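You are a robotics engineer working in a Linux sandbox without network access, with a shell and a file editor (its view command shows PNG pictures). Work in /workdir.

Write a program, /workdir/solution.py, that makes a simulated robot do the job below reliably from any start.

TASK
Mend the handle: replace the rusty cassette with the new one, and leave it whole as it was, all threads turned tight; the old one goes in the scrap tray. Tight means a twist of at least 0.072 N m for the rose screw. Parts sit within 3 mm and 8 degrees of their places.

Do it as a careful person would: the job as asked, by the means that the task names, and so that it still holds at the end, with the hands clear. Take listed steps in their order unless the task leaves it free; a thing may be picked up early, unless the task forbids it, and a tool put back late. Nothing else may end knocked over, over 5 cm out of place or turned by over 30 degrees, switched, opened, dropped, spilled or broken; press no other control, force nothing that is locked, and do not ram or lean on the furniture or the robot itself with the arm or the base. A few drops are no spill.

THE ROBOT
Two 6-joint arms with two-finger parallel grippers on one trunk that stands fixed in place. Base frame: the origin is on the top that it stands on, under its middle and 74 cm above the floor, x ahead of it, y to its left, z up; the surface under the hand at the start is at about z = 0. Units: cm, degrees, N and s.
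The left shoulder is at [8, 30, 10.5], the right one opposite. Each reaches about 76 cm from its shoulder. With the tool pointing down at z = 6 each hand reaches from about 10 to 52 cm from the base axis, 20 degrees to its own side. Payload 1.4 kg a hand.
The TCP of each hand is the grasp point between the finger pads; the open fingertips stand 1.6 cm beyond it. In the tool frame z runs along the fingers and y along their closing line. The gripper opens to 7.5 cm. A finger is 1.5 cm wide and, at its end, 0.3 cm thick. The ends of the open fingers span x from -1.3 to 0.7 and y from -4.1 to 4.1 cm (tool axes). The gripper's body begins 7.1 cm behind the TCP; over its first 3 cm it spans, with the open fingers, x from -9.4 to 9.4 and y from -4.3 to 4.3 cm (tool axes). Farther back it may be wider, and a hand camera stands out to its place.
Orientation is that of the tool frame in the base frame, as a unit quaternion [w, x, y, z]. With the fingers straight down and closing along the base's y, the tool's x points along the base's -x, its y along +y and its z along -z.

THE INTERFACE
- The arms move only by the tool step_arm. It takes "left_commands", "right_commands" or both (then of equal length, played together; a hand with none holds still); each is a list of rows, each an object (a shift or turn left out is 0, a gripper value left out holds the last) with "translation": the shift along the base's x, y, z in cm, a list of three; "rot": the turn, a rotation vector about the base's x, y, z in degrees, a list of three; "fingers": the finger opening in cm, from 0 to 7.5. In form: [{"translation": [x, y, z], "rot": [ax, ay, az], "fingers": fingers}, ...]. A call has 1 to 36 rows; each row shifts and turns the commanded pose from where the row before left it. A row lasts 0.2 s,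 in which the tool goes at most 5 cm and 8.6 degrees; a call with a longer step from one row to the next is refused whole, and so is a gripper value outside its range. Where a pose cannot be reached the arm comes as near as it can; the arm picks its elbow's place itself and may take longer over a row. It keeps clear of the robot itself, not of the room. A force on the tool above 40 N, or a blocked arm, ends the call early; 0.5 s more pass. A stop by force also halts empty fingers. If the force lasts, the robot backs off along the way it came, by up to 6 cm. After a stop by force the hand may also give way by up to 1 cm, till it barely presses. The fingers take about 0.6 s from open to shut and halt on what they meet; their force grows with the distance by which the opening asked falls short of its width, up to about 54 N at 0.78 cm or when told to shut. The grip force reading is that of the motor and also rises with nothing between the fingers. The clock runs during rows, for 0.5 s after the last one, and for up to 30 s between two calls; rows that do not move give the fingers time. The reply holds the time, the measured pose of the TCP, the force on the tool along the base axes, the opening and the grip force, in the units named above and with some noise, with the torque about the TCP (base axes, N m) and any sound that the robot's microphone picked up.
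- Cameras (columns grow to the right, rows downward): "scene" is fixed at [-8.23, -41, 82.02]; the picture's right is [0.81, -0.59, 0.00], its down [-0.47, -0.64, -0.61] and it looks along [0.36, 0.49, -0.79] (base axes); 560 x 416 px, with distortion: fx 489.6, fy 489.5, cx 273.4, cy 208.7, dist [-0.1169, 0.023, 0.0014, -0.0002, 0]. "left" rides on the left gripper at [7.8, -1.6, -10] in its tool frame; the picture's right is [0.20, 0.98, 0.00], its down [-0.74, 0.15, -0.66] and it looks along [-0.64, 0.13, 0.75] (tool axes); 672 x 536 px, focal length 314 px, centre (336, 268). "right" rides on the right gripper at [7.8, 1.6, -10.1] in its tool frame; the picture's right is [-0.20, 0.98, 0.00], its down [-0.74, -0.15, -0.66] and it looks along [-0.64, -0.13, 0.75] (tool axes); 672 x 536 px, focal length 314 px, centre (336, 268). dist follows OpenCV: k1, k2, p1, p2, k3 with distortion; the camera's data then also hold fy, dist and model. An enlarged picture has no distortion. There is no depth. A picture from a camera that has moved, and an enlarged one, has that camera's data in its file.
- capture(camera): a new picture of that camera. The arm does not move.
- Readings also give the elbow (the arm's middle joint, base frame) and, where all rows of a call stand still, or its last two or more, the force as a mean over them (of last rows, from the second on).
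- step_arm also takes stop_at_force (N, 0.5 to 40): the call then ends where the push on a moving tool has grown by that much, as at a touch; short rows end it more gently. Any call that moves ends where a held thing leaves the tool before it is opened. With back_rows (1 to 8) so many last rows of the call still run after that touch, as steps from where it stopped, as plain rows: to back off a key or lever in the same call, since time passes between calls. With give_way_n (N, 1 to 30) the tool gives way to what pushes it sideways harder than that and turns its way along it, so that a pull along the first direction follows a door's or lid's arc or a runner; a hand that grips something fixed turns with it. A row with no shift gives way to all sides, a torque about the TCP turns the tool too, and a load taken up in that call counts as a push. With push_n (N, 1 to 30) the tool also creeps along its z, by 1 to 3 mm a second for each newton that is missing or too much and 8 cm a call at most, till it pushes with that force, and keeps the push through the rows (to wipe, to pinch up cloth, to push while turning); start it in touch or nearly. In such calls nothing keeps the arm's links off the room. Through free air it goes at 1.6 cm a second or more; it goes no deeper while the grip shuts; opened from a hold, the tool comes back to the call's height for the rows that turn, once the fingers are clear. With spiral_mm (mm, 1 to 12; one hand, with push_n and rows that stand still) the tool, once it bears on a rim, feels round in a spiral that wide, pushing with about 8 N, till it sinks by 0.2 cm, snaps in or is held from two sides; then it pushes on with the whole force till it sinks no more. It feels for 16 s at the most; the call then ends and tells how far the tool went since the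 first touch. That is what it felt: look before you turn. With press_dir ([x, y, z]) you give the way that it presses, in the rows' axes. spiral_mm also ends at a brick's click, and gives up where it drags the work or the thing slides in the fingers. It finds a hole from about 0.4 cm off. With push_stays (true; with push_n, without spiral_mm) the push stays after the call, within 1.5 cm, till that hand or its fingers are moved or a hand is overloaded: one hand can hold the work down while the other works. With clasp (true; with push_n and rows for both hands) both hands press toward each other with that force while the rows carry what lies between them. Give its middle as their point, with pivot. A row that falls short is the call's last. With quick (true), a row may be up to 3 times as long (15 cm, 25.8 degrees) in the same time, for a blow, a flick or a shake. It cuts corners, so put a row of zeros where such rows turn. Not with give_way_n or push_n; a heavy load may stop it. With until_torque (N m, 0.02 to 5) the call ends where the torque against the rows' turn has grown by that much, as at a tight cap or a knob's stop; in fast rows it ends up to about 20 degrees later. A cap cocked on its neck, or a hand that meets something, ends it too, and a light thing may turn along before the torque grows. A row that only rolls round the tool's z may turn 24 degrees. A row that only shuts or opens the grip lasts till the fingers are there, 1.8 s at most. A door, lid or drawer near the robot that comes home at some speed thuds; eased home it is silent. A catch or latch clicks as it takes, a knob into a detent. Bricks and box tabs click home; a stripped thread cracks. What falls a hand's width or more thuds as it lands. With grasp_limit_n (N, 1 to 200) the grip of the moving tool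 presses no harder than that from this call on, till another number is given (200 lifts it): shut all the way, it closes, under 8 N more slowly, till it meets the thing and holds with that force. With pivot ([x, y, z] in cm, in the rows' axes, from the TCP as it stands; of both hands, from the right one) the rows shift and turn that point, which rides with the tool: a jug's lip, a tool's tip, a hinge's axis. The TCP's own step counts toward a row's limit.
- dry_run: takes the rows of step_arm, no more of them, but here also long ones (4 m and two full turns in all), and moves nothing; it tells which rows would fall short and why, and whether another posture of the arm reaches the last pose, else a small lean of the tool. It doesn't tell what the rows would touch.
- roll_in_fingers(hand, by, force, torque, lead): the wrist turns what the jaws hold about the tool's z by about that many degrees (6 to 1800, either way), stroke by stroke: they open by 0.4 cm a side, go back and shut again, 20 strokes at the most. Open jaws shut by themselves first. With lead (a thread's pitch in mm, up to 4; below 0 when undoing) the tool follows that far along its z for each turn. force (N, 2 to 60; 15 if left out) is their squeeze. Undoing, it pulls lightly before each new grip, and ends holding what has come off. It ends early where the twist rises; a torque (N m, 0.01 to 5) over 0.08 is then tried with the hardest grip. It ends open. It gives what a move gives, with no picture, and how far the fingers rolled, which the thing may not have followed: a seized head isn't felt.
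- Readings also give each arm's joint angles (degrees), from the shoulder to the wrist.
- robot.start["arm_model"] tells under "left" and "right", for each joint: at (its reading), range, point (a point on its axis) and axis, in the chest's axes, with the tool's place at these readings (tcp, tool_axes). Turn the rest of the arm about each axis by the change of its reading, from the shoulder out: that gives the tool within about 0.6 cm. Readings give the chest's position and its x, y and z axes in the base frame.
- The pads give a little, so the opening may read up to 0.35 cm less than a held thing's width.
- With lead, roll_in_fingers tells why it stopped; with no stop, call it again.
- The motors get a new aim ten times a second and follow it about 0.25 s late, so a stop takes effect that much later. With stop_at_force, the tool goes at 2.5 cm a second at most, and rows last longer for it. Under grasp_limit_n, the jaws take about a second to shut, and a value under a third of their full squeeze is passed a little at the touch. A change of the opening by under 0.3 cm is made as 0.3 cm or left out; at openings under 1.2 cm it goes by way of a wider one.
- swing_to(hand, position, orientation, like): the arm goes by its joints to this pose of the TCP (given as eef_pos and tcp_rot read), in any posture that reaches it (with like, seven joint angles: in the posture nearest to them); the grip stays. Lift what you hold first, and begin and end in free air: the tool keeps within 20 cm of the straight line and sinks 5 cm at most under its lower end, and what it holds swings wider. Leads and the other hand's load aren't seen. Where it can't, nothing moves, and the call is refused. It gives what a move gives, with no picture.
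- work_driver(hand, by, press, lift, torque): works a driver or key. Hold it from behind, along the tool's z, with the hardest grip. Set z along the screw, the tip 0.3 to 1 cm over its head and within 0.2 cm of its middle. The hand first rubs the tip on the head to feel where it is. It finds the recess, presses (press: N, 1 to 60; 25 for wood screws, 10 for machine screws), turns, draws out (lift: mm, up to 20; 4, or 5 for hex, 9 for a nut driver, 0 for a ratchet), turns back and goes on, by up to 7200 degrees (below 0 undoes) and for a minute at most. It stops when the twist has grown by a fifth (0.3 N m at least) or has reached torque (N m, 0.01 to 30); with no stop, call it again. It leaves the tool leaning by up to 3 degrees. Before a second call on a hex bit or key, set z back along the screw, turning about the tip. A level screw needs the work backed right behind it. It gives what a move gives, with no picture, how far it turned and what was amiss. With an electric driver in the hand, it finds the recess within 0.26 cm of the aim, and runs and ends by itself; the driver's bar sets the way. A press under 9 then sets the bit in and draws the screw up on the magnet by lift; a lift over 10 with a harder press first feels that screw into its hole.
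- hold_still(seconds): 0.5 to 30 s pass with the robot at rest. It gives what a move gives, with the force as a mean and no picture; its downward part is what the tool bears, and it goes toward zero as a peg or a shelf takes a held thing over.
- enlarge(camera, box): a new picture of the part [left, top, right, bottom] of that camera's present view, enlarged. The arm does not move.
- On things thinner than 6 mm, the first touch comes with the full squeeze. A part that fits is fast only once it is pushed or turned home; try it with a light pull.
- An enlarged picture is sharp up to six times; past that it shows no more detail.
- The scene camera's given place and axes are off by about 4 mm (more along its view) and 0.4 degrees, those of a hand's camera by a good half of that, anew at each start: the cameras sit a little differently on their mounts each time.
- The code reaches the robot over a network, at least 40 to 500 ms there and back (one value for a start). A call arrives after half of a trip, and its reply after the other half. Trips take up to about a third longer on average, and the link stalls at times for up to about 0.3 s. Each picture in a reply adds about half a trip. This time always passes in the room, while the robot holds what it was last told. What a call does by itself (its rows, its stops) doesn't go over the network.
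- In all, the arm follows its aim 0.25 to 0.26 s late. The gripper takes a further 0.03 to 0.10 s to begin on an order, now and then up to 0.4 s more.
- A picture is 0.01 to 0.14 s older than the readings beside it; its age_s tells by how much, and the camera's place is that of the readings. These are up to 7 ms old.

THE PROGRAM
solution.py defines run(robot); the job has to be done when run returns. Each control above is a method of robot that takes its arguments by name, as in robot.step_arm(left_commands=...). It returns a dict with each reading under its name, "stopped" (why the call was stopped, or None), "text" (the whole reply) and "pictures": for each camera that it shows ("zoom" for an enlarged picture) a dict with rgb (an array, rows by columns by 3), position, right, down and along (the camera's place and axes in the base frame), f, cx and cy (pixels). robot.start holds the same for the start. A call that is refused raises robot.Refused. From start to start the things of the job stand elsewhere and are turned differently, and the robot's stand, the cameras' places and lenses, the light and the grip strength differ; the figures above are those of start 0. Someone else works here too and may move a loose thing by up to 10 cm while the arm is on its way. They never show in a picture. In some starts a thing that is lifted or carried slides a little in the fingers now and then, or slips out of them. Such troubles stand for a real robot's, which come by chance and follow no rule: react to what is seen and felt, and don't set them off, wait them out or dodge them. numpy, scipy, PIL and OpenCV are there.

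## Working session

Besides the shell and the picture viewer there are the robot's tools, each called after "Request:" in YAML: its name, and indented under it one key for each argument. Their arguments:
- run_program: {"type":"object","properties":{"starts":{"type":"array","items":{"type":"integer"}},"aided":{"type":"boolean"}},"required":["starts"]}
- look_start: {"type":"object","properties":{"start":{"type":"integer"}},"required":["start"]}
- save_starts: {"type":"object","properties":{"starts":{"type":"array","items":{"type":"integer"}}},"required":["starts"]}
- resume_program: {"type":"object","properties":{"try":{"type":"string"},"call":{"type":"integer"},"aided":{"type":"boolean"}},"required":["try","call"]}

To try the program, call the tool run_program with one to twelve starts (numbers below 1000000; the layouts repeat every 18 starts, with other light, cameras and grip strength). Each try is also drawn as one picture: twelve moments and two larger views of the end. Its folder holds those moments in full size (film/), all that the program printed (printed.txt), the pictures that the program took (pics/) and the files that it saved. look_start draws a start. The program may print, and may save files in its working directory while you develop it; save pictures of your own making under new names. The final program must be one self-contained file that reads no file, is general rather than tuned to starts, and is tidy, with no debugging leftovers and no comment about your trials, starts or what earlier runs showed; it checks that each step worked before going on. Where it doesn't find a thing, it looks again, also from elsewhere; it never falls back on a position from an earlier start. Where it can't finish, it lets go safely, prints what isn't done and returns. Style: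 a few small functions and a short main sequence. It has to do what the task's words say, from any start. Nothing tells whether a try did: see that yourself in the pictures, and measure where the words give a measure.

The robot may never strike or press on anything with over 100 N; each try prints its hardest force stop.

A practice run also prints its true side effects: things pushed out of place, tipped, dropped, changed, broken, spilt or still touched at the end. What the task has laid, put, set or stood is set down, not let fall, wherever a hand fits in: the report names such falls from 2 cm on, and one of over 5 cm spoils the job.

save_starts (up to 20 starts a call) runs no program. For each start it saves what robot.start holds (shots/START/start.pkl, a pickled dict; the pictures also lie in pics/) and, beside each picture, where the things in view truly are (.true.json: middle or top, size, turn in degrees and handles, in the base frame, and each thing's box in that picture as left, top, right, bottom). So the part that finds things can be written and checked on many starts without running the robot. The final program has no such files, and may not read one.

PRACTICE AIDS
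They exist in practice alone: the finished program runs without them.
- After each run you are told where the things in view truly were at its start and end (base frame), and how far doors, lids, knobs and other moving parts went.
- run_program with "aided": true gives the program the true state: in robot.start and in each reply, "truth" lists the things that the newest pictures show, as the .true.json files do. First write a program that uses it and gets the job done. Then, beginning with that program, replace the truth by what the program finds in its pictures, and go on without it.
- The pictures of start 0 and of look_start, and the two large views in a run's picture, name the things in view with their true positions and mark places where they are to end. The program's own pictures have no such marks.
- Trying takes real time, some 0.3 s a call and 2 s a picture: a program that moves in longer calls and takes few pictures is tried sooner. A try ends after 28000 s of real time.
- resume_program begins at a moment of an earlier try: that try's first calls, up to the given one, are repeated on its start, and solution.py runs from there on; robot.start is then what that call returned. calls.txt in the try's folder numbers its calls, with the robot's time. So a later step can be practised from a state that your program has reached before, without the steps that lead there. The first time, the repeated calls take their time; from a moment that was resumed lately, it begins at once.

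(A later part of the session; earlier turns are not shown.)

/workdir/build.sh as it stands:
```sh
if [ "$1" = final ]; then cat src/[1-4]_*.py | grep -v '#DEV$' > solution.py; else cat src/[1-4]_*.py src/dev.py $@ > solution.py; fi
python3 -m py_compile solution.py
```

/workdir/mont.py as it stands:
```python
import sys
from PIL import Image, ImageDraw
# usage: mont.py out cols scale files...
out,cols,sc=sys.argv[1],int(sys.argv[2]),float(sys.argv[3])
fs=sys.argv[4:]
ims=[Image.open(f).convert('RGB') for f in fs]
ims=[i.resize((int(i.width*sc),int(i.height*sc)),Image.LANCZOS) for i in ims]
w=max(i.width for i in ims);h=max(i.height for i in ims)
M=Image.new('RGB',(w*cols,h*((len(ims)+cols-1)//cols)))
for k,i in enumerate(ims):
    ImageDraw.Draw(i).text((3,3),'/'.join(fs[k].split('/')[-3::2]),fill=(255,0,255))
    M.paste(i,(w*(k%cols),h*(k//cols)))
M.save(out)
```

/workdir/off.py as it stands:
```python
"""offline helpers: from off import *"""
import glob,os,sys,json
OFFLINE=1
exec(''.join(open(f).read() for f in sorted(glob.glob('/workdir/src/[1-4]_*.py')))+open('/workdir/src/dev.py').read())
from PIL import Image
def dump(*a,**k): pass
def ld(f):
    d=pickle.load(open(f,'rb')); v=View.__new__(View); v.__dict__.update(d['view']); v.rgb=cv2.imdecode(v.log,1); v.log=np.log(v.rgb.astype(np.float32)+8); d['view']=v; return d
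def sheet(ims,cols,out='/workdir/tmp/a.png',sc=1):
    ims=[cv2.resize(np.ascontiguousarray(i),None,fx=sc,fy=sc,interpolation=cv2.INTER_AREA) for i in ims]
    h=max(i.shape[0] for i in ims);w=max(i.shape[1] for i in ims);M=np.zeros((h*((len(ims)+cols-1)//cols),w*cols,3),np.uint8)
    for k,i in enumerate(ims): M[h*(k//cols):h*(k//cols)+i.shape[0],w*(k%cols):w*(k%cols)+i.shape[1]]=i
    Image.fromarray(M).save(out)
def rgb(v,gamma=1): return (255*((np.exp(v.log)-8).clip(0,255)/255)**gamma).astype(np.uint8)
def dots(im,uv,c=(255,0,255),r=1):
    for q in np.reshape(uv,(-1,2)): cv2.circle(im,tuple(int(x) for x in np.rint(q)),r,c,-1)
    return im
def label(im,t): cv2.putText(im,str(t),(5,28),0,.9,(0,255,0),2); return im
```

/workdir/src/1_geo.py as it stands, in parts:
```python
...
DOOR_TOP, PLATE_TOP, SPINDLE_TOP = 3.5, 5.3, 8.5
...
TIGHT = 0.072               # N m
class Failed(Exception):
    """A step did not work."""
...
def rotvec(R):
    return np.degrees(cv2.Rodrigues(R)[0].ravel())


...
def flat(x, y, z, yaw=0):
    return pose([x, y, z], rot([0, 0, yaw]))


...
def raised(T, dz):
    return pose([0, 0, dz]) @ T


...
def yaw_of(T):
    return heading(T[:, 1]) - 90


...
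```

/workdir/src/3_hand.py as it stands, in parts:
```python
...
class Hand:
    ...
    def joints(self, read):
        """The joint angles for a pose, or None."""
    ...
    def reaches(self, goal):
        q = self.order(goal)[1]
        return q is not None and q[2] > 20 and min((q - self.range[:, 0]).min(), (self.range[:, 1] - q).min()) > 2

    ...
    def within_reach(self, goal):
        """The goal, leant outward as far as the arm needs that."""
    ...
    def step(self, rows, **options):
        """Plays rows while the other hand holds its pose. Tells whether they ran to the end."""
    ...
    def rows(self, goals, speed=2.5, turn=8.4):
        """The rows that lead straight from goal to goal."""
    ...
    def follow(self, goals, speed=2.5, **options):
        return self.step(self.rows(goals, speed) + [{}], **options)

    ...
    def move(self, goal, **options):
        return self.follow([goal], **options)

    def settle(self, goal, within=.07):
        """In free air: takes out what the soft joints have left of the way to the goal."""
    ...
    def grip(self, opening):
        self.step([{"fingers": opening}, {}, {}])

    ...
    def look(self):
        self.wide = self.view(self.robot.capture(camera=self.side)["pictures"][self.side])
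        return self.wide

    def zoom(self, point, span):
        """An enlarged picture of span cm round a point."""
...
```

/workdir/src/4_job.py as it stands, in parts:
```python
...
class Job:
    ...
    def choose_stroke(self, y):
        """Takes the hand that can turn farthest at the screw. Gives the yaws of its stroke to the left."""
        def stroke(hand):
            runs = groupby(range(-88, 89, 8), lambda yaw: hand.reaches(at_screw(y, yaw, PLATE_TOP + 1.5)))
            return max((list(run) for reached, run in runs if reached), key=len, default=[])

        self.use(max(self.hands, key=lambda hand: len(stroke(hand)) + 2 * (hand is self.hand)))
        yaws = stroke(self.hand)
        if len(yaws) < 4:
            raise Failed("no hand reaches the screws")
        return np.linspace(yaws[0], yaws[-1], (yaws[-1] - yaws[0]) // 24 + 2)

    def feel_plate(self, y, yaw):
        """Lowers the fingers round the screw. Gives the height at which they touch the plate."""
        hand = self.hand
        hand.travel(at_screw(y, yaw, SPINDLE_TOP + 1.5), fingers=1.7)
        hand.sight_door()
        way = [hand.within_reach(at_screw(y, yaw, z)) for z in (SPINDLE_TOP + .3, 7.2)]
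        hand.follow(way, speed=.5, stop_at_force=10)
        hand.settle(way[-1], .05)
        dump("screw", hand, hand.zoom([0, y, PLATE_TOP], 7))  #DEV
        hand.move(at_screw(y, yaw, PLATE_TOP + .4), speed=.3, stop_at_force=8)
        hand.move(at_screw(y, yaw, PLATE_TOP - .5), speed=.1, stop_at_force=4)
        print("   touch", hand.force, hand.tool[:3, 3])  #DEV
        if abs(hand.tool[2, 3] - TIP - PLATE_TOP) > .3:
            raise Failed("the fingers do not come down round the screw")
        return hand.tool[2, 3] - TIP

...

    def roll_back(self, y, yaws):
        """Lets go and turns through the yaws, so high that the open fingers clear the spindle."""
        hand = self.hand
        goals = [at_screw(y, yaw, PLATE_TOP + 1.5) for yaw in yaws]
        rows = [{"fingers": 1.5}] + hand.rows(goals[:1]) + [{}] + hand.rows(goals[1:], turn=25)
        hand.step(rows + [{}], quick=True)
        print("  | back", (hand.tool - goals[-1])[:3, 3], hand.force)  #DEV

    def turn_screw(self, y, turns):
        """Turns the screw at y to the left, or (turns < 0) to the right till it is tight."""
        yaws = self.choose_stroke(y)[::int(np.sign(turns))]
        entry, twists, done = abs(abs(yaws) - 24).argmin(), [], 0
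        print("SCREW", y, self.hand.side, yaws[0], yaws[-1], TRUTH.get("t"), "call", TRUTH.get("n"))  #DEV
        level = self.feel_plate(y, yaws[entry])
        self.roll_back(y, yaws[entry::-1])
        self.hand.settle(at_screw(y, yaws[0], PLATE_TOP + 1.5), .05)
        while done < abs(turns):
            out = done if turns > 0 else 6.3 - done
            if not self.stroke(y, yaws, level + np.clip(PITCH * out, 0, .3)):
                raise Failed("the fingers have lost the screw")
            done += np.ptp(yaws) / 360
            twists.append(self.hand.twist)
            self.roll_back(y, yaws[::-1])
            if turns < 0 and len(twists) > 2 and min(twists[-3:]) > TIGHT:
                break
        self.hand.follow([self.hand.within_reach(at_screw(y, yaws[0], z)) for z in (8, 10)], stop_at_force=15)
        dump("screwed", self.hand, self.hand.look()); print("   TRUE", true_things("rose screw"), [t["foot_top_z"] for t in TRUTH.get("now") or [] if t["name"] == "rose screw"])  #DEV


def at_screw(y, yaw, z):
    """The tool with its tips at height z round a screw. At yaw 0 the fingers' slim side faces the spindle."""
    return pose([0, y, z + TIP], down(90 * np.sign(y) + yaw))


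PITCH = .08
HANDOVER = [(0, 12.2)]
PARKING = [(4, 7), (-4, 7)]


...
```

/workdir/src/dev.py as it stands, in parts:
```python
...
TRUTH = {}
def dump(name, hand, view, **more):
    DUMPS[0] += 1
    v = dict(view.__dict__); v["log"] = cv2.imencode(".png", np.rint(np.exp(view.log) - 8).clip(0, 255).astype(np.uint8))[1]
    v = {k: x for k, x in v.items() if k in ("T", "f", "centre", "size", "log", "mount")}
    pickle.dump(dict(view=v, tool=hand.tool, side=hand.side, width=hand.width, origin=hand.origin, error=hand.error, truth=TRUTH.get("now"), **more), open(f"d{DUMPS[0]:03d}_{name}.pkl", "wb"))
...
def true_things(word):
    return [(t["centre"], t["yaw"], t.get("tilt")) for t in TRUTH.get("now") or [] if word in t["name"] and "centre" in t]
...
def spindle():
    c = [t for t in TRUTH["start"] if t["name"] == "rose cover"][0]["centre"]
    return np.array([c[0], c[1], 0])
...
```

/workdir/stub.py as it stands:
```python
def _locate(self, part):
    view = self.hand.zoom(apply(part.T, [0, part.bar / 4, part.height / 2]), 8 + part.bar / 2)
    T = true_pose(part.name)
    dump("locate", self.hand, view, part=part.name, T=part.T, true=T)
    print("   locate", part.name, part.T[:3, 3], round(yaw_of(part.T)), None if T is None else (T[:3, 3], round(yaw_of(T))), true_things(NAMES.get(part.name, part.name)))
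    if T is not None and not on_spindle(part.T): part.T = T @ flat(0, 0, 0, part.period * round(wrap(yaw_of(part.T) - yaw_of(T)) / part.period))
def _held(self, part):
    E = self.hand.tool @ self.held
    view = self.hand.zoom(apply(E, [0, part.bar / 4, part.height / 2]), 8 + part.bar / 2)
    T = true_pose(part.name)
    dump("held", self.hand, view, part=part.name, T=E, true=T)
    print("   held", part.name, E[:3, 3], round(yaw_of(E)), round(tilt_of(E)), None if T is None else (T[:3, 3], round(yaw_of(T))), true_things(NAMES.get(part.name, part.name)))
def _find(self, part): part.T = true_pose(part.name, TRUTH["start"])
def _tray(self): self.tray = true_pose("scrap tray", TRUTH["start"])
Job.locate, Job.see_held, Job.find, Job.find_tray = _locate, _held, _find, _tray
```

Request:
resume_program:
  try: "014_start5"
  call: 57
  aided: true

```text
start 5: the program crashed; ended at 102 s after 16 calls; force stops 0; side effects: handle screw0 is still touched; picture: runs/020_start5/film.png
truly, at the start (base frame, cm): new cassette middle [19.7, -23.1, 0.5], turned -162.0 degrees; rose cover middle [33.0, -7.5, 4.8], turned -90.0 degrees; door lever middle [33.0, -2.6, 8.1], turned -90.0 degrees; handle scrap top [46.1, 24.4, 0.4], turned -105.0 degrees; scrap tray middle [46.1, 24.4, 1.1], turned -105.0 degrees; door handle leaflet middle [65.0, -11.7, 13.3], turned -97.0 degrees
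truly, at the end (base frame, cm): new cassette middle [19.7, -23.1, 0.5], turned -162.0 degrees; rose plate middle [33.0, -7.5, 4.9], turned -90.0 degrees; rose screw middle [33.0, -5.7, 4.3], turned 37.0 degrees; rose screw middle [33.0, -9.3, 4.2], turned -90.0 degrees; rose cover middle [29.1, -0.5, 4.8], turned -90.0 degrees; door lever middle [38.4, -10.4, 2.8], turned -90.0 degrees; rusty cassette middle [33.0, -7.5, 4.0], turned -90.0 degrees; handle scrap top [46.1, 24.4, 0.4], turned -105.0 degrees; scrap tray middle [46.1, 24.4, 1.1], turned -105.0 degrees; cross screwdriver middle [20.1, 12.4, 1.5], turned -58.0 degrees; door handle leaflet middle [65.0, -11.7, 13.3], turned -97.0 degrees
=== STEP 4 turn_screw after call 57 t 72.7
SCREW 1.8 right -88.0 72.0 72.7 call 57
   door right 4 of 4 1.6 [-0.09 -0.01  0.03] [0.09 0.03 0.06]
   stop: stopped in row 9 (right hand): the force on the tool changed by as much as was asked; the commanded pose now l [-0.    1.8   6.94]
   touch [0.4 1.3 1.8] [-0.    1.8   6.94]
  | back [ 0.11  0.06 -0.15] [0.7 1.2 0.5]
     [-0.05 -0.01  0.23] 5.34 [-0.37  0.6   5.02] -0.01 0.74 94.7  | back [0.64 0.01 0.01] [-1.3 -2.2  0.5]
     [0.4  0.39 0.18] 5.37 [1.46 1.94 1.29] -0.02 0.0 101.7Traceback (most recent call last):
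  File "<frozen runpy>", line 203, in _run_module_as_main
  File "<frozen runpy>", line 88, in _run_code
  File "solution.py", line 825, in run
    job.turn_screw(y, 7.7)
    ~~~~~~~~~~~~~~^^^^^^^^
  File "solution.py", line 887, in g
    try: return f(job, *a, **k)
                ~^^^^^^^^^^^^^^
  File "solution.py", line 791, in turn_screw
    raise Failed("the fingers have lost the screw")
<run_path>.Failed: the fingers have lost the screw
```

```bash
cd /workdir; cut -c1-170 runs/020_start5/printed.txt | head -230
```

```text
=== STEP 4 turn_screw after call 57 t 72.7
SCREW 1.8 right -88.0 72.0 72.7 call 57
   door right 4 of 4 1.6 [-0.09 -0.01  0.03] [0.09 0.03 0.06]
   stop: stopped in row 9 (right hand): the force on the tool changed by as much as was asked; the commanded pose now l [-0.    1.8   6.94]
   touch [0.4 1.3 1.8] [-0.    1.8   6.94]
  | back [ 0.11  0.06 -0.15] [0.7 1.2 0.5]
     [-0.05 -0.01  0.23] 5.34 [-0.37  0.6   5.02] -0.01 0.74 94.7  | back [0.64 0.01 0.01] [-1.3 -2.2  0.5]
     [0.4  0.39 0.18] 5.37 [1.46 1.94 1.29] -0.02 0.0 101.7Traceback (most recent call last):
  File "<frozen runpy>", line 203, in _run_module_as_main
  File "<frozen runpy>", line 88, in _run_code
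  File "solution.py", line 825, in run
    job.turn_screw(y, 7.7)
    ~~~~~~~~~~~~~~^^^^^^^^
  File "solution.py", line 887, in g
    try: return f(job, *a, **k)
                ~^^^^^^^^^^^^^^
  File "solution.py", line 791, in turn_screw
    raise Failed("the fingers have lost the screw")
<run_path>.Failed: the fingers have lost the screw
```

```bash
cd /workdir && cat > x1.py <<'E'
RESUME=("014_start5",4)
def _ts(self,y,turns):
    yaws=self.choose_stroke(y); level=self.feel_plate(y,yaws[5]); hand=self.hand
    def show(n,pic=False):
        print(f"{n:8s} read-aim",(hand.read-hand.aim)[:3,3],"yaw",round(yaw_of(hand.tool)%360-90),"rot err",rotvec(hand.read[:3,:3]@hand.aim[:3,:3].T),"dq",hand.q-hand.joints(hand.aim),"F",hand.force,hand.twist,"w",hand.width,TRUTH["t"],hand.reply["text"].split("chest axes")[1][55:])
        if pic: hand.zoom([0,y,6.5],6)
    self.roll_back(y,yaws[5::-1]); hand.settle(at_screw(y, yaws[0], PLATE_TOP + 1.5), .05); show("top")
    for k in range(2):
        hand.move(at_screw(y,yaws[0],level),speed=.8); show("down",True)
        hand.grip(0); show("shut")
        hand.step(hand.rows([at_screw(y,a,level) for a in yaws[1:]],turn=25)+[{},{}],quick=True); show("fwd")
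        if k==0:
            hand.grip(1.5); show("open")
            hand.move(at_screw(y,yaws[-1],6.8)); show("up")
            hand.step(hand.rows([at_screw(y,a,6.8) for a in yaws[::-1][1:]],turn=25)+[{}],quick=True)
        else: self.roll_back(y,yaws[::-1])
        show("back",True)
        hand.step([{},{},{}]); show("wait")
    raise SystemExit
Job.turn_screw=_ts
E
sh build.sh stub.py x1.py
```

```text
(no output)
```

Request:
resume_program:
  try: "014_start5"
  call: 57
  aided: true

```text
start 5: the program ran to its end; ended at 113 s after 29 calls; force stops 0; side effects: none; picture: runs/021_start5/film.png
truly, at the start (base frame, cm): new cassette middle [19.7, -23.1, 0.5], turned -162.0 degrees; rose cover middle [33.0, -7.5, 4.8], turned -90.0 degrees; door lever middle [33.0, -2.6, 8.1], turned -90.0 degrees; handle scrap top [46.1, 24.4, 0.4], turned -105.0 degrees; scrap tray middle [46.1, 24.4, 1.1], turned -105.0 degrees; door handle leaflet middle [65.0, -11.7, 13.3], turned -97.0 degrees
truly, at the end (base frame, cm): new cassette middle [19.7, -23.1, 0.5], turned -162.0 degrees; rose plate middle [33.0, -7.5, 4.9], turned -90.0 degrees; rose screw middle [33.0, -5.7, 4.3], turned -131.0 degrees; rose screw middle [33.0, -9.3, 4.2], turned -90.0 degrees; rose cover middle [29.1, -0.5, 4.8], turned -90.0 degrees; door lever middle [38.4, -10.4, 2.8], turned -90.0 degrees; rusty cassette middle [33.0, -7.5, 4.0], turned -90.0 degrees; handle scrap top [46.1, 24.4, 0.4], turned -105.0 degrees; scrap tray middle [46.1, 24.4, 1.1], turned -105.0 degrees; door handle leaflet middle [65.0, -11.7, 13.3], turned -97.0 degrees
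   door right 4 of 4 2.0 [-0.1  -0.01  0.05] [0.13 0.05 0.05]
   stop: stopped in row 9 (right hand): the force on the tool changed by as much as was asked; the commanded pose now l [-0.03  1.75  6.95]
   touch [-0.5 -0.5 -0.4] [-0.03  1.75  6.95]
  | back [ 0.55  0.14 -0.14] [2.2 0.8 1.3]
top      read-aim [-0.18  0.04  0.06] yaw -88 rot err [ 0.12  0.31 -0.09] dq [ 0.06 -0.09  0.07  0.26 -0.37  0.04] F [ 0.   1.  -0.4] -0.01 w 1.44 91.5 
down     read-aim [-0.05  0.25  0.17] yaw -88 rot err [ 0.81  0.21 -0.31] dq [ 0.05 -0.16 -0.14 -0.06 -0.77  0.34] F [-0.4  0.5  1.7] -0.01 w 1.44 92.7 
shut     read-aim [-0.07  0.09  0.14] yaw -88 rot err [ 0.47 -0.14 -0.32] dq [ 0.05 -0.46  0.26 -0.26 -0.37  0.34] F [0.99 1.25 3.07] -0.02 w 0.77 94.4 
fwd      read-aim [-0.13 -0.02  0.23] yaw 72 rot err [ 0.54 -0.29 -0.21] dq [ 0.08 -0.68  0.45 -0.2  -0.17  0.27] F [-0.83  0.82  5.77] 0.01 w 0.77 96.8 1.0]]
open     read-aim [-0.09  0.24  0.28] yaw 72 rot err [ 1.   -0.36 -0.1 ] dq [ 0.18 -0.78  0.35 -0.6  -0.37  0.27] F [0.13 0.99 1.04] 0.01 w 1.44 98.7 
up       read-aim [-0.1  -0.01  0.01] yaw 72 rot err [ 0.35 -0.02  0.02] dq [-0.01 -0.46  0.52 -0.48 -0.27 -0.03] F [0.1 0.5 0. ] 0.01 w 1.44 99.7 
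back     read-aim [ 0.18  0.03 -0.05] yaw -88 rot err [ 0.13 -0.27  0.02] dq [-0.14  0.11 -0.03 -0.34  0.03 -0.16] F [ 0.2 -0.1 -0.7] 0.0 w 1.44 101.9 
wait     read-aim [ 0.18  0.03 -0.05] yaw -88 rot err [ 0.13 -0.27  0.02] dq [-0.14  0.11 -0.03 -0.34  0.03 -0.16] F [ 0.23  0.42 -0.23] 0.0 w 1.44 103.3 
down     read-aim [0.07 0.26 0.19] yaw -88 rot err [ 0.81 -0.02 -0.31] dq [-0.05 -0.16 -0.24 -0.26 -0.67  0.24] F [1.5 1.1 2. ] -0.02 w 1.44 104.5 
shut     read-aim [0.03 0.11 0.14] yaw -89 rot err [ 0.48 -0.26 -0.55] dq [-0.05 -0.26 -0.04 -0.16 -0.27  0.54] F [0.48 0.67 2.37] 0.0 w 0.74 106.1 
fwd      read-aim [-0.26  0.03  0.24] yaw 72 rot err [ 0.41  0.32 -0.32] dq [ 0.18 -0.48 -0.05  0.4  -0.47  0.57] F [-1.96  0.7   5.85] -0.02 w 0.74 108.8 1.0]]
  | back [ 0.63 -0.04 -0.05] [ 0.7  0.2 -0.5]
back     read-aim [ 0.64 -0.04 -0.03] yaw -88 rot err [ 0.04 -1.76  0.25] dq [-0.14 -0.19  0.07 -1.34  1.03 -0.46] F [ 0.7  0.2 -0.5] 0.07 w 1.54 112.0 
wait     read-aim [ 0.65 -0.05 -0.03] yaw -88 rot err [ 0.04 -1.76  0.25] dq [-0.14 -0.29  0.07 -1.34  1.03 -0.46] F [2.07 0.59 1.58] 0.05 w 1.54 113.4
```

```bash
cd /workdir && cat runs/021_start5/printed.txt; python3 mont.py tmp/a.png 4 .7 $(ls runs/021_start5/pics/*zoom.png | tail -4)
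```

```text
   door right 4 of 4 2.0 [-0.1  -0.01  0.05] [0.13 0.05 0.05]
   stop: stopped in row 9 (right hand): the force on the tool changed by as much as was asked; the commanded pose now l [-0.03  1.75  6.95]
   touch [-0.5 -0.5 -0.4] [-0.03  1.75  6.95]
  | back [ 0.55  0.14 -0.14] [2.2 0.8 1.3]
top      read-aim [-0.18  0.04  0.06] yaw -88 rot err [ 0.12  0.31 -0.09] dq [ 0.06 -0.09  0.07  0.26 -0.37  0.04] F [ 0.   1.  -0.4] -0.01 w 1.44 91.5 
down     read-aim [-0.05  0.25  0.17] yaw -88 rot err [ 0.81  0.21 -0.31] dq [ 0.05 -0.16 -0.14 -0.06 -0.77  0.34] F [-0.4  0.5  1.7] -0.01 w 1.44 92.7 
shut     read-aim [-0.07  0.09  0.14] yaw -88 rot err [ 0.47 -0.14 -0.32] dq [ 0.05 -0.46  0.26 -0.26 -0.37  0.34] F [0.99 1.25 3.07] -0.02 w 0.77 94.4 
fwd      read-aim [-0.13 -0.02  0.23] yaw 72 rot err [ 0.54 -0.29 -0.21] dq [ 0.08 -0.68  0.45 -0.2  -0.17  0.27] F [-0.83  0.82  5.77] 0.01 w 0.77 96.8 1.0]]
open     read-aim [-0.09  0.24  0.28] yaw 72 rot err [ 1.   -0.36 -0.1 ] dq [ 0.18 -0.78  0.35 -0.6  -0.37  0.27] F [0.13 0.99 1.04] 0.01 w 1.44 98.7 
up       read-aim [-0.1  -0.01  0.01] yaw 72 rot err [ 0.35 -0.02  0.02] dq [-0.01 -0.46  0.52 -0.48 -0.27 -0.03] F [0.1 0.5 0. ] 0.01 w 1.44 99.7 
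back     read-aim [ 0.18  0.03 -0.05] yaw -88 rot err [ 0.13 -0.27  0.02] dq [-0.14  0.11 -0.03 -0.34  0.03 -0.16] F [ 0.2 -0.1 -0.7] 0.0 w 1.44 101.9 
wait     read-aim [ 0.18  0.03 -0.05] yaw -88 rot err [ 0.13 -0.27  0.02] dq [-0.14  0.11 -0.03 -0.34  0.03 -0.16] F [ 0.23  0.42 -0.23] 0.0 w 1.44 103.3 
down     read-aim [0.07 0.26 0.19] yaw -88 rot err [ 0.81 -0.02 -0.31] dq [-0.05 -0.16 -0.24 -0.26 -0.67  0.24] F [1.5 1.1 2. ] -0.02 w 1.44 104.5 
shut     read-aim [0.03 0.11 0.14] yaw -89 rot err [ 0.48 -0.26 -0.55] dq [-0.05 -0.26 -0.04 -0.16 -0.27  0.54] F [0.48 0.67 2.37] 0.0 w 0.74 106.1 
fwd      read-aim [-0.26  0.03  0.24] yaw 72 rot err [ 0.41  0.32 -0.32] dq [ 0.18 -0.48 -0.05  0.4  -0.47  0.57] F [-1.96  0.7   5.85] -0.02 w 0.74 108.8 1.0]]
  | back [ 0.63 -0.04 -0.05] [ 0.7  0.2 -0.5]
back     read-aim [ 0.64 -0.04 -0.03] yaw -88 rot err [ 0.04 -1.76  0.25] dq [-0.14 -0.19  0.07 -1.34  1.03 -0.46] F [ 0.7  0.2 -0.5] 0.07 w 1.54 112.0 
wait     read-aim [ 0.65 -0.05 -0.03] yaw -88 rot err [ 0.04 -1.76  0.25] dq [-0.14 -0.29  0.07 -1.34  1.03 -0.46] F [2.07 0.59 1.58] 0.05 w 1.54 113.4 
```

View /workdir/tmp/a.png

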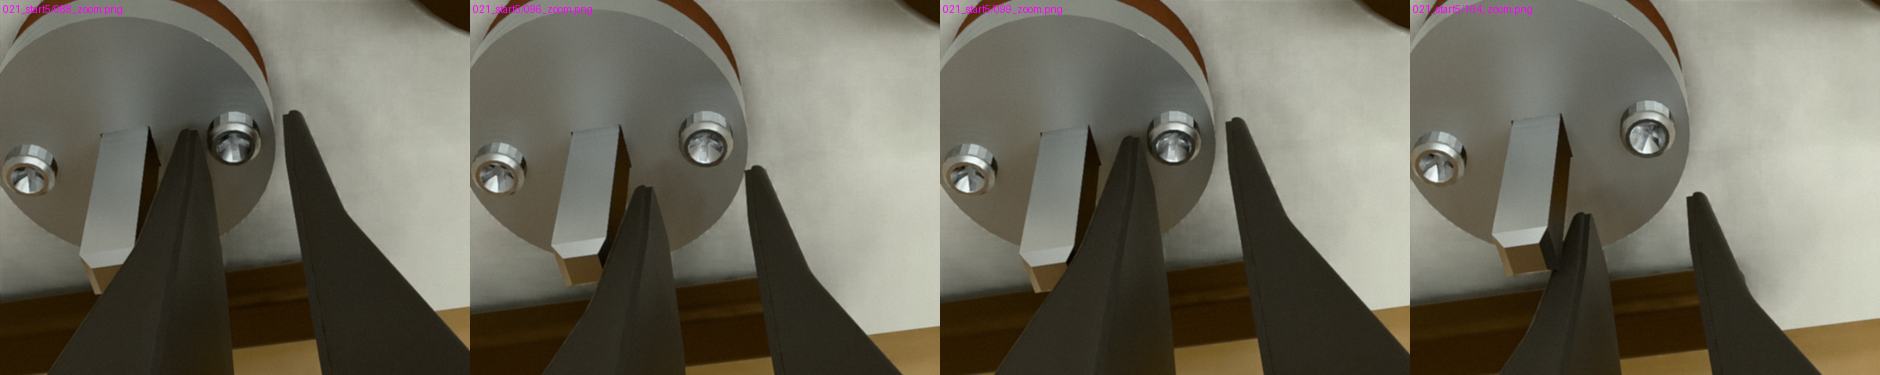

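```bash
cd /workdir && ls -l --time-style=full-iso runs/014_start*/{step01.pkl,step04.pkl,film.png} | awk '{print $7,$9}'; python3 - <<'E'
s=open('src/4_job.py').read()
a=s.index('    def roll_back(self, y'); b=s.index('def at_screw')
s=s[:a]+'''    def roll_back(self, y, yaws):
        """Lets go and turns through the yaws, above the screw and away from the spindle."""
        hand, above = self.hand, PLATE_TOP + 1.3
        goal = at_screw(y * 1.05, yaws[-1], above)
        rows = [{"fingers": 1.45}] + hand.rows([at_screw(y * 1.05, yaws[0], above)]) + [{}]
        rows += hand.rows([at_screw(y * 1.4, yaw, above) for yaw in yaws[1:]], turn=25)
        hand.step(rows + hand.rows([goal]) + [{}], quick=True)
        print("  | back", (hand.tool - goal)[:3, 3], hand.force)  #DEV
        if norm((hand.tool - goal)[:2, 3]) > .2:
            hand.settle(goal)

    def turn_screw(self, y, turns):
        """Turns the screw at y to the left, or (turns < 0) to the right till it is tight."""
        yaws = self.choose_stroke(y)[::int(np.sign(turns))]
        firm = yaws[np.argmax(abs(yaws) < 52):]
        twists, done = [], 0
        print("SCREW", y, self.hand.side, yaws[0], yaws[-1], firm[0], TRUTH.get("t"), "call", TRUTH.get("n"))  #DEV
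        level, now = self.feel_plate(y, firm[0]), firm[0]
        while done < abs(turns):
            out = done if turns > 0 else 6.3 - done
            stroke = firm if out < .3 else yaws
            self.roll_back(y, steps(now, stroke[0]))
            if not self.stroke(y, stroke, level + np.clip(PITCH * out, 0, .3)):
                raise Failed("the fingers have lost the screw")
            done, now = done + np.ptp(stroke) / 360, stroke[-1]
            twists.append(self.hand.twist)
            if turns < 0 and len(twists) > 2 and min(twists[-3:]) > TIGHT:
                break
        self.roll_back(y, [now])
        self.hand.follow([self.hand.within_reach(at_screw(y * 1.4, now, z)) for z in (7, 10)], stop_at_force=15)
        dump("screwed", self.hand, self.hand.look()); print("   TRUE", true_things("rose screw"), [t["foot_top_z"] for t in TRUTH.get("now") or [] if t["name"] == "rose screw"])  #DEV


def steps(a, b):
    return np.linspace(a, b, int(abs(b - a) / 24) + 2)


'''+s[b:]
s=s.replace("return np.linspace(yaws[0], yaws[-1], (yaws[-1] - yaws[0]) // 24 + 2)","return steps(yaws[0], yaws[-1])")
s=s.replace("hand.reaches(at_screw(y, yaw, PLATE_TOP + 1.5))","hand.reaches(at_screw(y * 1.4, yaw, PLATE_TOP + 1.3))")
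s=s.replace("fingers=1.7)","fingers=1.45)")
open('src/4_job.py','w').write(s)
E
sh build.sh stub.py r.py
```

```text
00:00:00.000000000 runs/014_start1/film.png
18:34:16.207288401 runs/014_start1/step01.pkl
18:35:36.269059455 runs/014_start1/step04.pkl
00:00:00.000000000 runs/014_start5/film.png
18:34:16.257039098 runs/014_start5/step01.pkl
18:35:42.260248303 runs/014_start5/step04.pkl
```

Request:
resume_program:
  try: "014_start5"
  call: 57
  aided: true

```text
start 5: the program crashed; ended at 546 s after 225 calls; force stops 0; side effects: none; picture: runs/022_start5/film.png
truly, at the start (base frame, cm): new cassette middle [19.7, -23.1, 0.5], turned -162.0 degrees; rose cover middle [33.0, -7.5, 4.8], turned -90.0 degrees; door lever middle [33.0, -2.6, 8.1], turned -90.0 degrees; handle scrap top [46.1, 24.4, 0.4], turned -105.0 degrees; scrap tray middle [46.1, 24.4, 1.1], turned -105.0 degrees; door handle leaflet middle [65.0, -11.7, 13.3], turned -97.0 degrees
truly, at the end (base frame, cm): new cassette middle [33.0, -7.5, 4.0], turned -89.0 degrees; rose plate middle [33.0, -7.5, 4.9], turned -89.0 degrees; rose screw middle [32.8, -5.8, 4.9], turned -58.0 degrees; rose screw middle [32.8, -9.2, 4.9], turned -146.0 degrees; rose cover middle [29.1, -0.5, 4.8], turned -90.0 degrees; door lever middle [38.4, -10.4, 2.8], turned -90.0 degrees; rusty cassette middle [46.1, 24.6, 0.9], turned -45.0 degrees; handle scrap top [46.1, 24.4, 0.4], turned -105.0 degrees; scrap tray middle [46.1, 24.4, 1.1], turned -105.0 degrees; door handle leaflet middle [65.0, -11.7, 13.3], turned -97.0 degrees
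.5], -162.0, 0)]
   gripped 4.74 [0.14 0.07 0.28] [0.07 0.   0.06]
   lifted 4.74 [ 0.  -1.  -0.2] [-0.    0.04  0.12]
   door right 2 of 2 0.2 [ 0.01 -0.   -0.  ] [-0.01 -0.05 -0.07]
   held new cassette [-0.03  0.01  9.22] 0 0 (array([-0.1, -0.1,  9.2]), 0) [([32.9, -7.6, 9.8], -90.0, 1)]
   lowered [-0.8 -0.3  0.4] [ 0.02  0.03 -0.04] [0.41 0.13 0.04]
   seated [-1.  -0.4 -0.3] [-0.03  0.05  0.09] 4.74
   locate new cassette [0.  0.  3.5] 0 (array([0. , 0. , 3.5]), 0) [([33.0, -7.5, 4.0], -90.0, 0)]
=== STEP 9 bring after call 254 t 508.6
PLAN plate right yaw 15 -> 15 lean 0 [0.  0.  4.5] 508.6 call 254
   door right 3 of 3 0.8 [ 0.05 -0.05  0.04] [ 0.02 -0.11 -0.05]
   locate plate [4.  6.9 3.5] 0 (array([4. , 6.9, 3.5]), 0) [([37.0, -0.6, 3.9], -90.0, 0)]
   gripped 4.86 [0.25 0.19 0.52] [-0.07 -0.09  0.05]
   lifted 4.86 [-0.7 -0.5 -0.7] [-0.05 -0.07  0.04]
   door right 4 of 4 1.3 [-0.01  0.07 -0.02] [ 0.07 -0.05  0.11]
   held plate [0.14 0.14 9.25] 0 0 (array([0.1, 0.1, 9.4]), -1) [([33.1, -7.4, 9.8], -91.0, 0)]
   lowered [-0.3  1.3 -0.5] [-0.07 -0.   -0.11] [0.57 0.07 0.18]
   seated [-0.2  0.  -0.4] [-0.09  0.01  0.06] 4.86
   locate plate [0.  0.  4.5] 0 (array([0. , 0. , 4.5]), 0) [([33.0, -7.5, 4.9], -90.0, 0)]
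=== STEP 10 turn_screw after call 275 t 534.5
SCREW 1.8 right 72.0 -88.0 49.14285714285714 534.5 call 275
   door right 4 of 4 2.2 [-0.01 -0.06 -0.08] [-0.1  -0.02 -0.16]
   stop: stopped in row 6 (right hand): the force on the tool changed by as much as was asked; the commanded pose now l [0.02 1.73 7.96]
   stop: stopped in row 4 (right hand): the force on the tool changed by as much as was asked; the commanded pose now l [0.02 1.73 7.97]
   touch [-0.4 -1.2  0.2] [0.02 1.73 7.97]
Traceback (most recent call last):
  File "solution.py", line 839, in run
    job.turn_screw(y, -10)
    ~~~~~~~~~~~~~~^^^^^^^^
  File "solution.py", line 895, in g
    try: return f(job, *a, **k)
                ~^^^^^^^^^^^^^^
  File "solution.py", line 789, in turn_screw
    level, now = self.feel_plate(y, firm[0]), firm[0]
                 ~~~~~~~~~~~~~~~^^^^^^^^^^^^
  File "solution.py", line 761, in feel_plate
    raise Failed("the fingers do not come down round the screw")
<run_path>.Failed: the fingers do not come down round the screw
```

```bash
cd /workdir; cut -c1-150 runs/022_start5/printed.txt | awk '/\| back/{n++; if(n%4!=1) next} {print}' | head -230
```

```text
=== STEP 4 turn_screw after call 57 t 72.7
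SCREW 1.8 right -88.0 72.0 -42.285714285714285 72.7 call 57
   door right 3 of 3 1.4 [ 0.07 -0.05  0.06] [ 0.07 -0.1  -0.08]
   stop: stopped in row 8 (right hand): the force on the tool changed by as much as was asked; the commanded pose now l [-0.11  1.84  6.9 ]
   touch [-0.6 -0.6 -0.4] [-0.11  1.84  6.9 ]
  | back [-0.02 -0.   -0.09] [ 1.  -0.5  0. ]
     [-0.1   0.02  0.11] 5.4 [-0.49  0.8   5.75] -0.03 0.74 110.1  | back [-0.07  0.06 -0.14] [1.5 0.8 0.1]
     [-0.04  0.01  0.06] 5.54 [-0.44  0.62  3.31] 0.0 0.77 137.4  | back [-0.02 -0.04 -0.18] [-0.2  1.3  0.2]
     [-0.08  0.03 -0.01] 5.6 [-0.03  0.29  2.39] 0.0 0.77 165.6  | back [-0.07 -0.03 -0.22] [0.7 1.4 0.9]
     [-0.06  0.03 -0.05] 5.6 [-0.06  0.88  3.15] -0.01 0.77 192.2  | back [-0.06  0.05 -0.2 ] [ 0.5  0.9 -0.7]
   TRUE [([33.0, -5.7, 4.7], -133.0, 0), ([33.0, -9.3, 4.2], -90.0, 0)] [[3.3, 6.2], [2.8, 5.7]]
=== STEP 5 turn_screw after call 105 t 209.9
SCREW -1.8 right 8.0 88.0 8.0 209.9 call 105
   door right 3 of 3 0.8 [ 0.05 -0.06  0.1 ] [-0.03 -0.05  0.01]
   stop: stopped in row 8 (right hand): the force on the tool changed by as much as was asked; the commanded pose now l [-0.08 -1.91  6.85]
   touch [-0.4  0.5 -0.6] [-0.08 -1.91  6.85]
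     [-0.03  0.15  0.12] 5.25 [-0.72 -0.65  0.92] 0.0 0.74 232.1  | back [ 0.03 -0.   -0.01] [-0.2 -0.8  0. ]
     [0.1  0.12 0.13] 5.32 [-1.15 -0.02  1.63] -0.01 0.74 254.0  | back [ 0.1  -0.11 -0.1 ] [-0.3  0.4  0.2]
     [ 0.15  0.1  -0.04] 5.39 [-1.6  -0.24 -0.01] -0.03 0.77 275.3  | back [ 0.2  -0.08 -0.06] [-1.3 -1.4 -1. ]
     [0.06 0.16 0.15] 5.47 [-0.18 -0.03  2.17] 0.05 0.74 299.6  | back [-0.03  0.06  0.02] [1.3 0.5 0.2]
     [0.05 0.15 0.07] 5.54 [-1.15 -0.51  1.45] 0.0 0.74 321.4  | back [ 0.09 -0.07  0.04] [0.6 0.7 0.1]
     [0.11 0.1  0.02] 5.55 [-0.61 -0.24  1.35] -0.02 0.77 343.3  | back [ 0.09 -0.11 -0.02] [-0.4 -0.2  0. ]
     [0.12 0.12 0.19] 5.55 [0.53 0.66 3.76] -0.01 0.74 365.3  | back [ 0.04 -0.12 -0.06] [-1.   0.   0.5]
     [0.09 0.11 0.1 ] 5.55 [-0.99  0.01 -0.34] -0.01 0.77 389.1  | back [-0.05 -0.02  0.06] [-0.1  0.   0.7]
     [0.11 0.09 0.09] 5.55 [-0.62 -0.22  1.41] -0.02 0.77 410.8  | back [-0.04 -0.04 -0.02] [ 1.5 -0.4  0.1]
   TRUE [([33.0, -5.7, 4.7], -133.0, 0), ([33.0, -9.3, 4.7], -168.0, 0)] [[3.3, 6.2], [3.3, 6.2]]
=== STEP 6 bring after call 191 t 426.0
PLAN plate right yaw 15 -> 15 lean 0 [4.  7.  3.5] 426.0 call 191
   door right 4 of 4 2.0 [ 0.07 -0.04  0.08] [ 0.07 -0.23 -0.07]
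   locate plate [0.  0.  4.5] 0 (array([0. , 0. , 4.5]), 0) [([33.0, -7.5, 4.9], -90.0, 0)]
   gripped 4.86 [0.42 0.28 0.38] [-0.01  0.03 -0.02]
   lifted 4.86 [-0.4 -0.4 -2. ] [-0.05  0.11  0.1 ]
   door right 3 of 3 1.5 [ 0.06 -0.1   0.08] [-0.07 -0.08 -0.  ]
   held plate [4.14 7.05 7.23] 0 3 (array([4.1, 7. , 7. ]), 0) [([37.1, -0.5, 7.5], -90.0, 3)]
   stop: stopped in row 7 (right hand): the force on the tool changed by as much as was asked; the commanded pose now l [3.9  6.99 5.58]
   lowered [-1.4 -0.9  0.1] [-0.1  -0.01  0.18] [-0.22 -0.    0.06]
   locate plate [4.  7.  3.5] 0 (array([4. , 6.9, 3.5]), 0) [([37.0, -0.6, 3.9], -90.0, 0)]
=== STEP 7 bring after call 213 t 450.0
PLAN rusty cassette left yaw -60 -> -15 lean 14 [13.1 31.9  0.4] 450.0 call 213
   door left 3 of 3 0.9 [ 0.05  0.04 -0.06] [ 0.1  -0.05 -0.11]
   locate rusty cassette [0.  0.  3.5] 0 (array([0. , 0. , 3.5]), 0) [([33.0, -7.5, 4.0], -90.0, 0)]
   gripped 4.74 [ 0.31 -0.82  1.64] [-0.01 -0.08 -0.04]
   lifted 4.74 [-1.5  1.7 -1.1] [-0.14 -0.08  0.08]
   door NOT SEEN left 0
   held rusty cassette [13.03 31.86  3.85] 45 0 (array([13.1, 32.1,  4.1]), 45) [([46.1, 24.6, 4.6], -45.0, 1)]
   lowered [1.  0.4 0. ] [-0.11  0.01 -0.15] [-0.04  0.26 -0.02]
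   locate rusty cassette [13.1 31.9  0.4] 45 (array([13.1, 32.1,  0.4]), 45) [([46.1, 24.6, 0.9], -45.0, 0)]
=== STEP 8 bring after call 234 t 481.6
PLAN new cassette right yaw -27 -> 45 lean 0 [0.  0.  3.5] 481.6 call 234
   door NOT SEEN right 0
   locate new cassette [-13.3 -15.6   0. ] -72 (array([-13.3, -15.6,   0. ]), -72) [([19.7, -23.1, 0.5], -162.0, 0)]
   gripped 4.74 [0.14 0.07 0.28] [0.07 0.   0.06]
   lifted 4.74 [ 0.  -1.  -0.2] [-0.    0.04  0.12]
   door right 2 of 2 0.2 [ 0.01 -0.   -0.  ] [-0.01 -0.05 -0.07]
   held new cassette [-0.03  0.01  9.22] 0 0 (array([-0.1, -0.1,  9.2]), 0) [([32.9, -7.6, 9.8], -90.0, 1)]
   lowered [-0.8 -0.3  0.4] [ 0.02  0.03 -0.04] [0.41 0.13 0.04]
   seated [-1.  -0.4 -0.3] [-0.03  0.05  0.09] 4.74
   locate new cassette [0.  0.  3.5] 0 (array([0. , 0. , 3.5]), 0) [([33.0, -7.5, 4.0], -90.0, 0)]
=== STEP 9 bring after call 254 t 508.6
PLAN plate right yaw 15 -> 15 lean 0 [0.  0.  4.5] 508.6 call 254
   door right 3 of 3 0.8 [ 0.05 -0.05  0.04] [ 0.02 -0.11 -0.05]
   locate plate [4.  6.9 3.5] 0 (array([4. , 6.9, 3.5]), 0) [([37.0, -0.6, 3.9], -90.0, 0)]
   gripped 4.86 [0.25 0.19 0.52] [-0.07 -0.09  0.05]
   lifted 4.86 [-0.7 -0.5 -0.7] [-0.05 -0.07  0.04]
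   door right 4 of 4 1.3 [-0.01  0.07 -0.02] [ 0.07 -0.05  0.11]
   held plate [0.14 0.14 9.25] 0 0 (array([0.1, 0.1, 9.4]), -1) [([33.1, -7.4, 9.8], -91.0, 0)]
   lowered [-0.3  1.3 -0.5] [-0.07 -0.   -0.11] [0.57 0.07 0.18]
   seated [-0.2  0.  -0.4] [-0.09  0.01  0.06] 4.86
   locate plate [0.  0.  4.5] 0 (array([0. , 0. , 4.5]), 0) [([33.0, -7.5, 4.9], -90.0, 0)]
=== STEP 10 turn_screw after call 275 t 534.5
SCREW 1.8 right 72.0 -88.0 49.14285714285714 534.5 call 275
   door right 4 of 4 2.2 [-0.01 -0.06 -0.08] [-0.1  -0.02 -0.16]
   stop: stopped in row 6 (right hand): the force on the tool changed by as much as was asked; the commanded pose now l [0.02 1.73 7.96]
   stop: stopped in row 4 (right hand): the force on the tool changed by as much as was asked; the commanded pose now l [0.02 1.73 7.97]
   touch [-0.4 -1.2  0.2] [0.02 1.73 7.97]
Traceback (most recent call last):
  File "solution.py", line 839, in run
    job.turn_screw(y, -10)
    ~~~~~~~~~~~~~~^^^^^^^^
  File "solution.py", line 895, in g
    try: return f(job, *a, **k)
                ~^^^^^^^^^^^^^^
  File "solution.py", line 789, in turn_screw
    level, now = self.feel_plate(y, firm[0]), firm[0]
                 ~~~~~~~~~~~~~~~^^^^^^^^^^^^
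  File "solution.py", line 761, in feel_plate
    raise Failed("the fingers do not come down round the screw")
<run_path>.Failed: the fingers do not come down round the screw
```

```bash
cd /workdir; ls runs/022_start5/*.pkl | tr '\n' ' '; cat > t.py <<'E'
from off import *
fs=sorted(glob.glob('runs/022_start5/d*.pkl')); ims=[]
for f in fs:
    d=ld(f)
    if d.get('part')=='plate' or 'screw' in f:
        print(f,[(t['centre'],t['tilt'],t['foot_top_z']) for t in d['truth'] if t['name']=='rose screw'])
        if 'screwed' not in f: ims.append(label(rgb(d['view'],.8),f[-16:]))
sheet(ims[2:],4,sc=.7)
E
python3 t.py
```

```text
runs/022_start5/d001_screw.pkl runs/022_start5/d002_screwed.pkl runs/022_start5/d003_screw.pkl runs/022_start5/d004_screwed.pkl runs/022_start5/d005_locate.pkl runs/022_start5/d006_held.pkl runs/022_start5/d007_locate.pkl runs/022_start5/d008_locate.pkl runs/022_start5/d009_nodoor.pkl runs/022_start5/d010_held.pkl runs/022_start5/d011_locate.pkl runs/022_start5/d012_nodoor.pkl runs/022_start5/d013_locate.pkl runs/022_start5/d014_held.pkl runs/022_start5/d015_locate.pkl runs/022_start5/d016_locate.pkl runs/022_start5/d017_held.pkl runs/022_start5/d018_locate.pkl runs/022_start5/d019_screw.pkl runs/022_start5/step04.pkl runs/022_start5/step05.pkl runs/022_start5/step06.pkl runs/022_start5/step07.pkl runs/022_start5/step08.pkl runs/022_start5/step09.pkl runs/022_start5/step10.pkl runs/022_start5/d001_screw.pkl [([33.0, -5.7, 4.2], 0, [2.8, 5.7]), ([33.0, -9.3, 4.2], 0, [2.8, 5.7])]
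runs/022_start5/d002_screwed.pkl [([33.0, -5.7, 4.7], 0, [3.3, 6.2]), ([33.0, -9.3, 4.2], 0, [2.8, 5.7])]
runs/022_start5/d003_screw.pkl [([33.0, -5.7, 4.7], 0, [3.3, 6.2]), ([33.0, -9.3, 4.2], 0, [2.8, 5.7])]
runs/022_start5/d004_screwed.pkl [([33.0, -5.7, 4.7], 0, [3.3, 6.2]), ([33.0, -9.3, 4.7], 0, [3.3, 6.2])]
runs/022_start5/d005_locate.pkl [([33.0, -5.7, 4.7], 0, [3.3, 6.2]), ([33.0, -9.3, 4.7], 0, [3.3, 6.2])]
runs/022_start5/d006_held.pkl [([37.1, 1.4, 7.0], 3, [5.5, 8.4]), ([37.1, -2.3, 6.8], 3, [5.4, 8.3])]
runs/022_start5/d007_locate.pkl [([37.0, 1.2, 5.0], 0, [3.5, 6.4]), ([37.0, -2.5, 5.0], 0, [3.5, 6.4])]
runs/022_start5/d016_locate.pkl [([37.0, 1.2, 5.0], 0, [3.5, 6.4]), ([37.0, -2.5, 5.0], 0, [3.5, 6.4])]
runs/022_start5/d017_held.pkl [([33.0, -5.7, 9.1], 0, [7.7, 10.6]), ([32.9, -9.2, 9.1], 0, [7.7, 10.6])]
runs/022_start5/d018_locate.pkl [([32.8, -5.8, 4.9], 13, [3.3, 6.4]), ([32.8, -9.2, 4.9], 14, [3.4, 6.5])]
runs/022_start5/d019_screw.pkl [([32.8, -5.8, 4.9], 13, [3.3, 6.4]), ([32.8, -9.2, 4.9], 14, [3.4, 6.5])]
```

View /workdir/tmp/a.png

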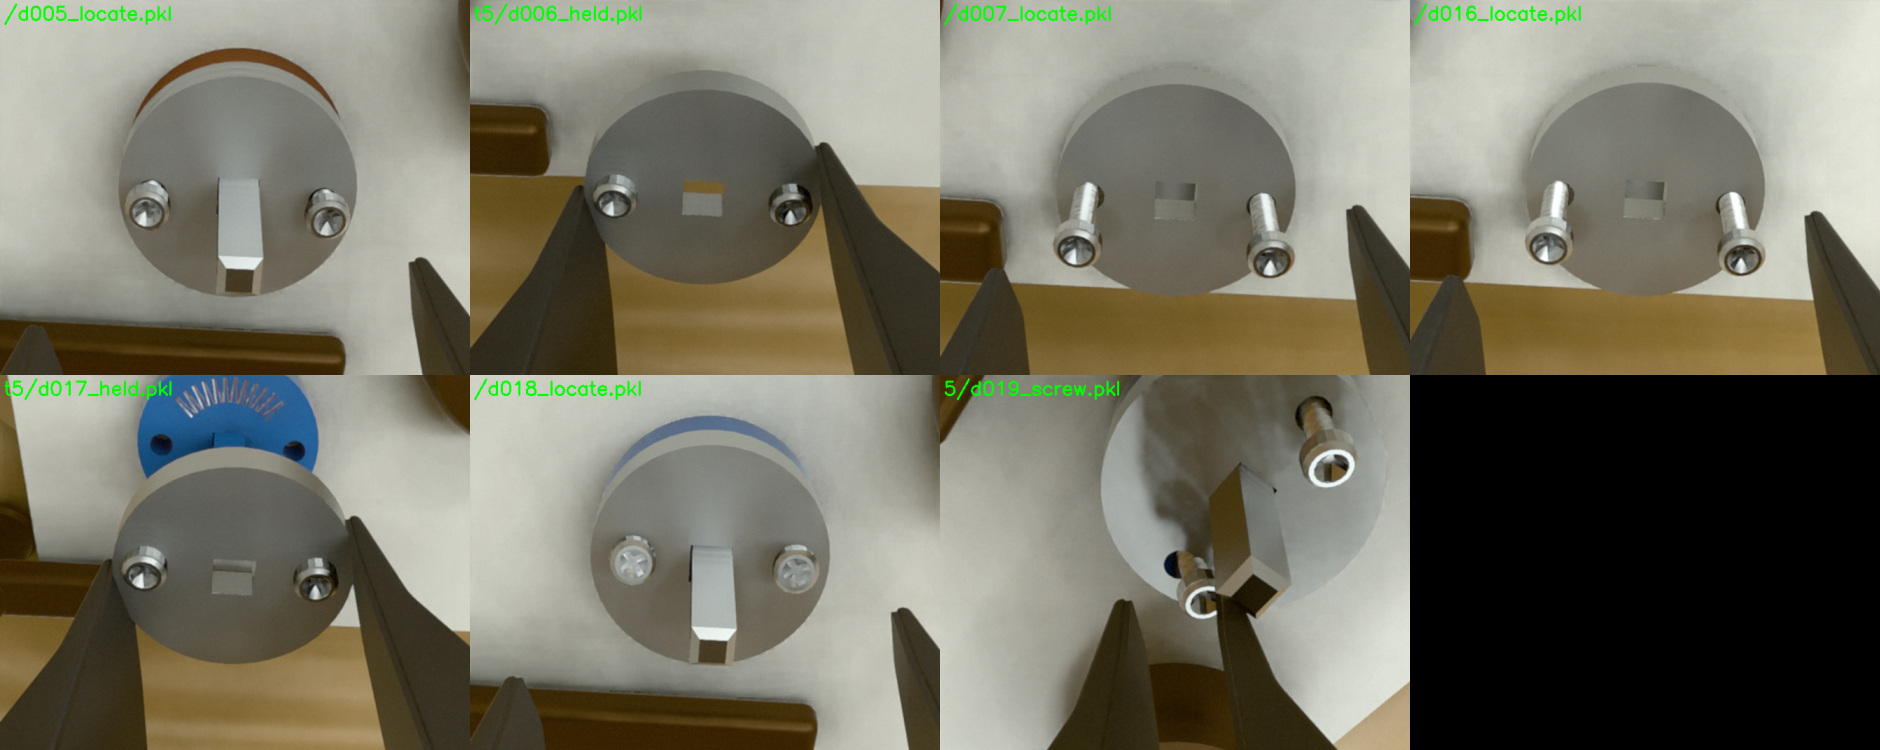

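```bash
cd /workdir && cat >> src/dev.py <<'E'
def screws(hand, note, pic=False):
    hand.zoom([0, 0, 5.5], 7)
    S = spindle()
    print(f"{note:14s}", [((np.array(t["centre"]) - S).round(2).tolist(), t["tilt"], t["foot_top_z"][0]) + ((t["yaw"],) if "screw" not in t["name"] or pic else ()) for t in TRUTH["now"] if t["name"] in ("rose screw", "rose plate", "new cassette")], hand.force)
E
cat > x1.py <<'E'
RESUME=("022_start5",9)
def _seat(self,part,goal):
    hand=self.hand
    screws(hand,"down")
    for k in range(3):
        hand.move(raised(goal,1.2),speed=.4); screws(hand,"up")
        hand.move(raised(goal,.7),speed=.1); screws(hand,"touching")
        hand.move(raised(goal,.1),speed=.1); screws(hand,"down")
    for yaw in (2,4,0,-2,-4,0):
        hand.move(flat(0,0,.15,yaw)@goal); screws(hand,f"yaw {yaw}")
    raise SystemExit
Job.seat=_seat
E
sh build.sh stub.py x1.py
```

```text
(no output)
```

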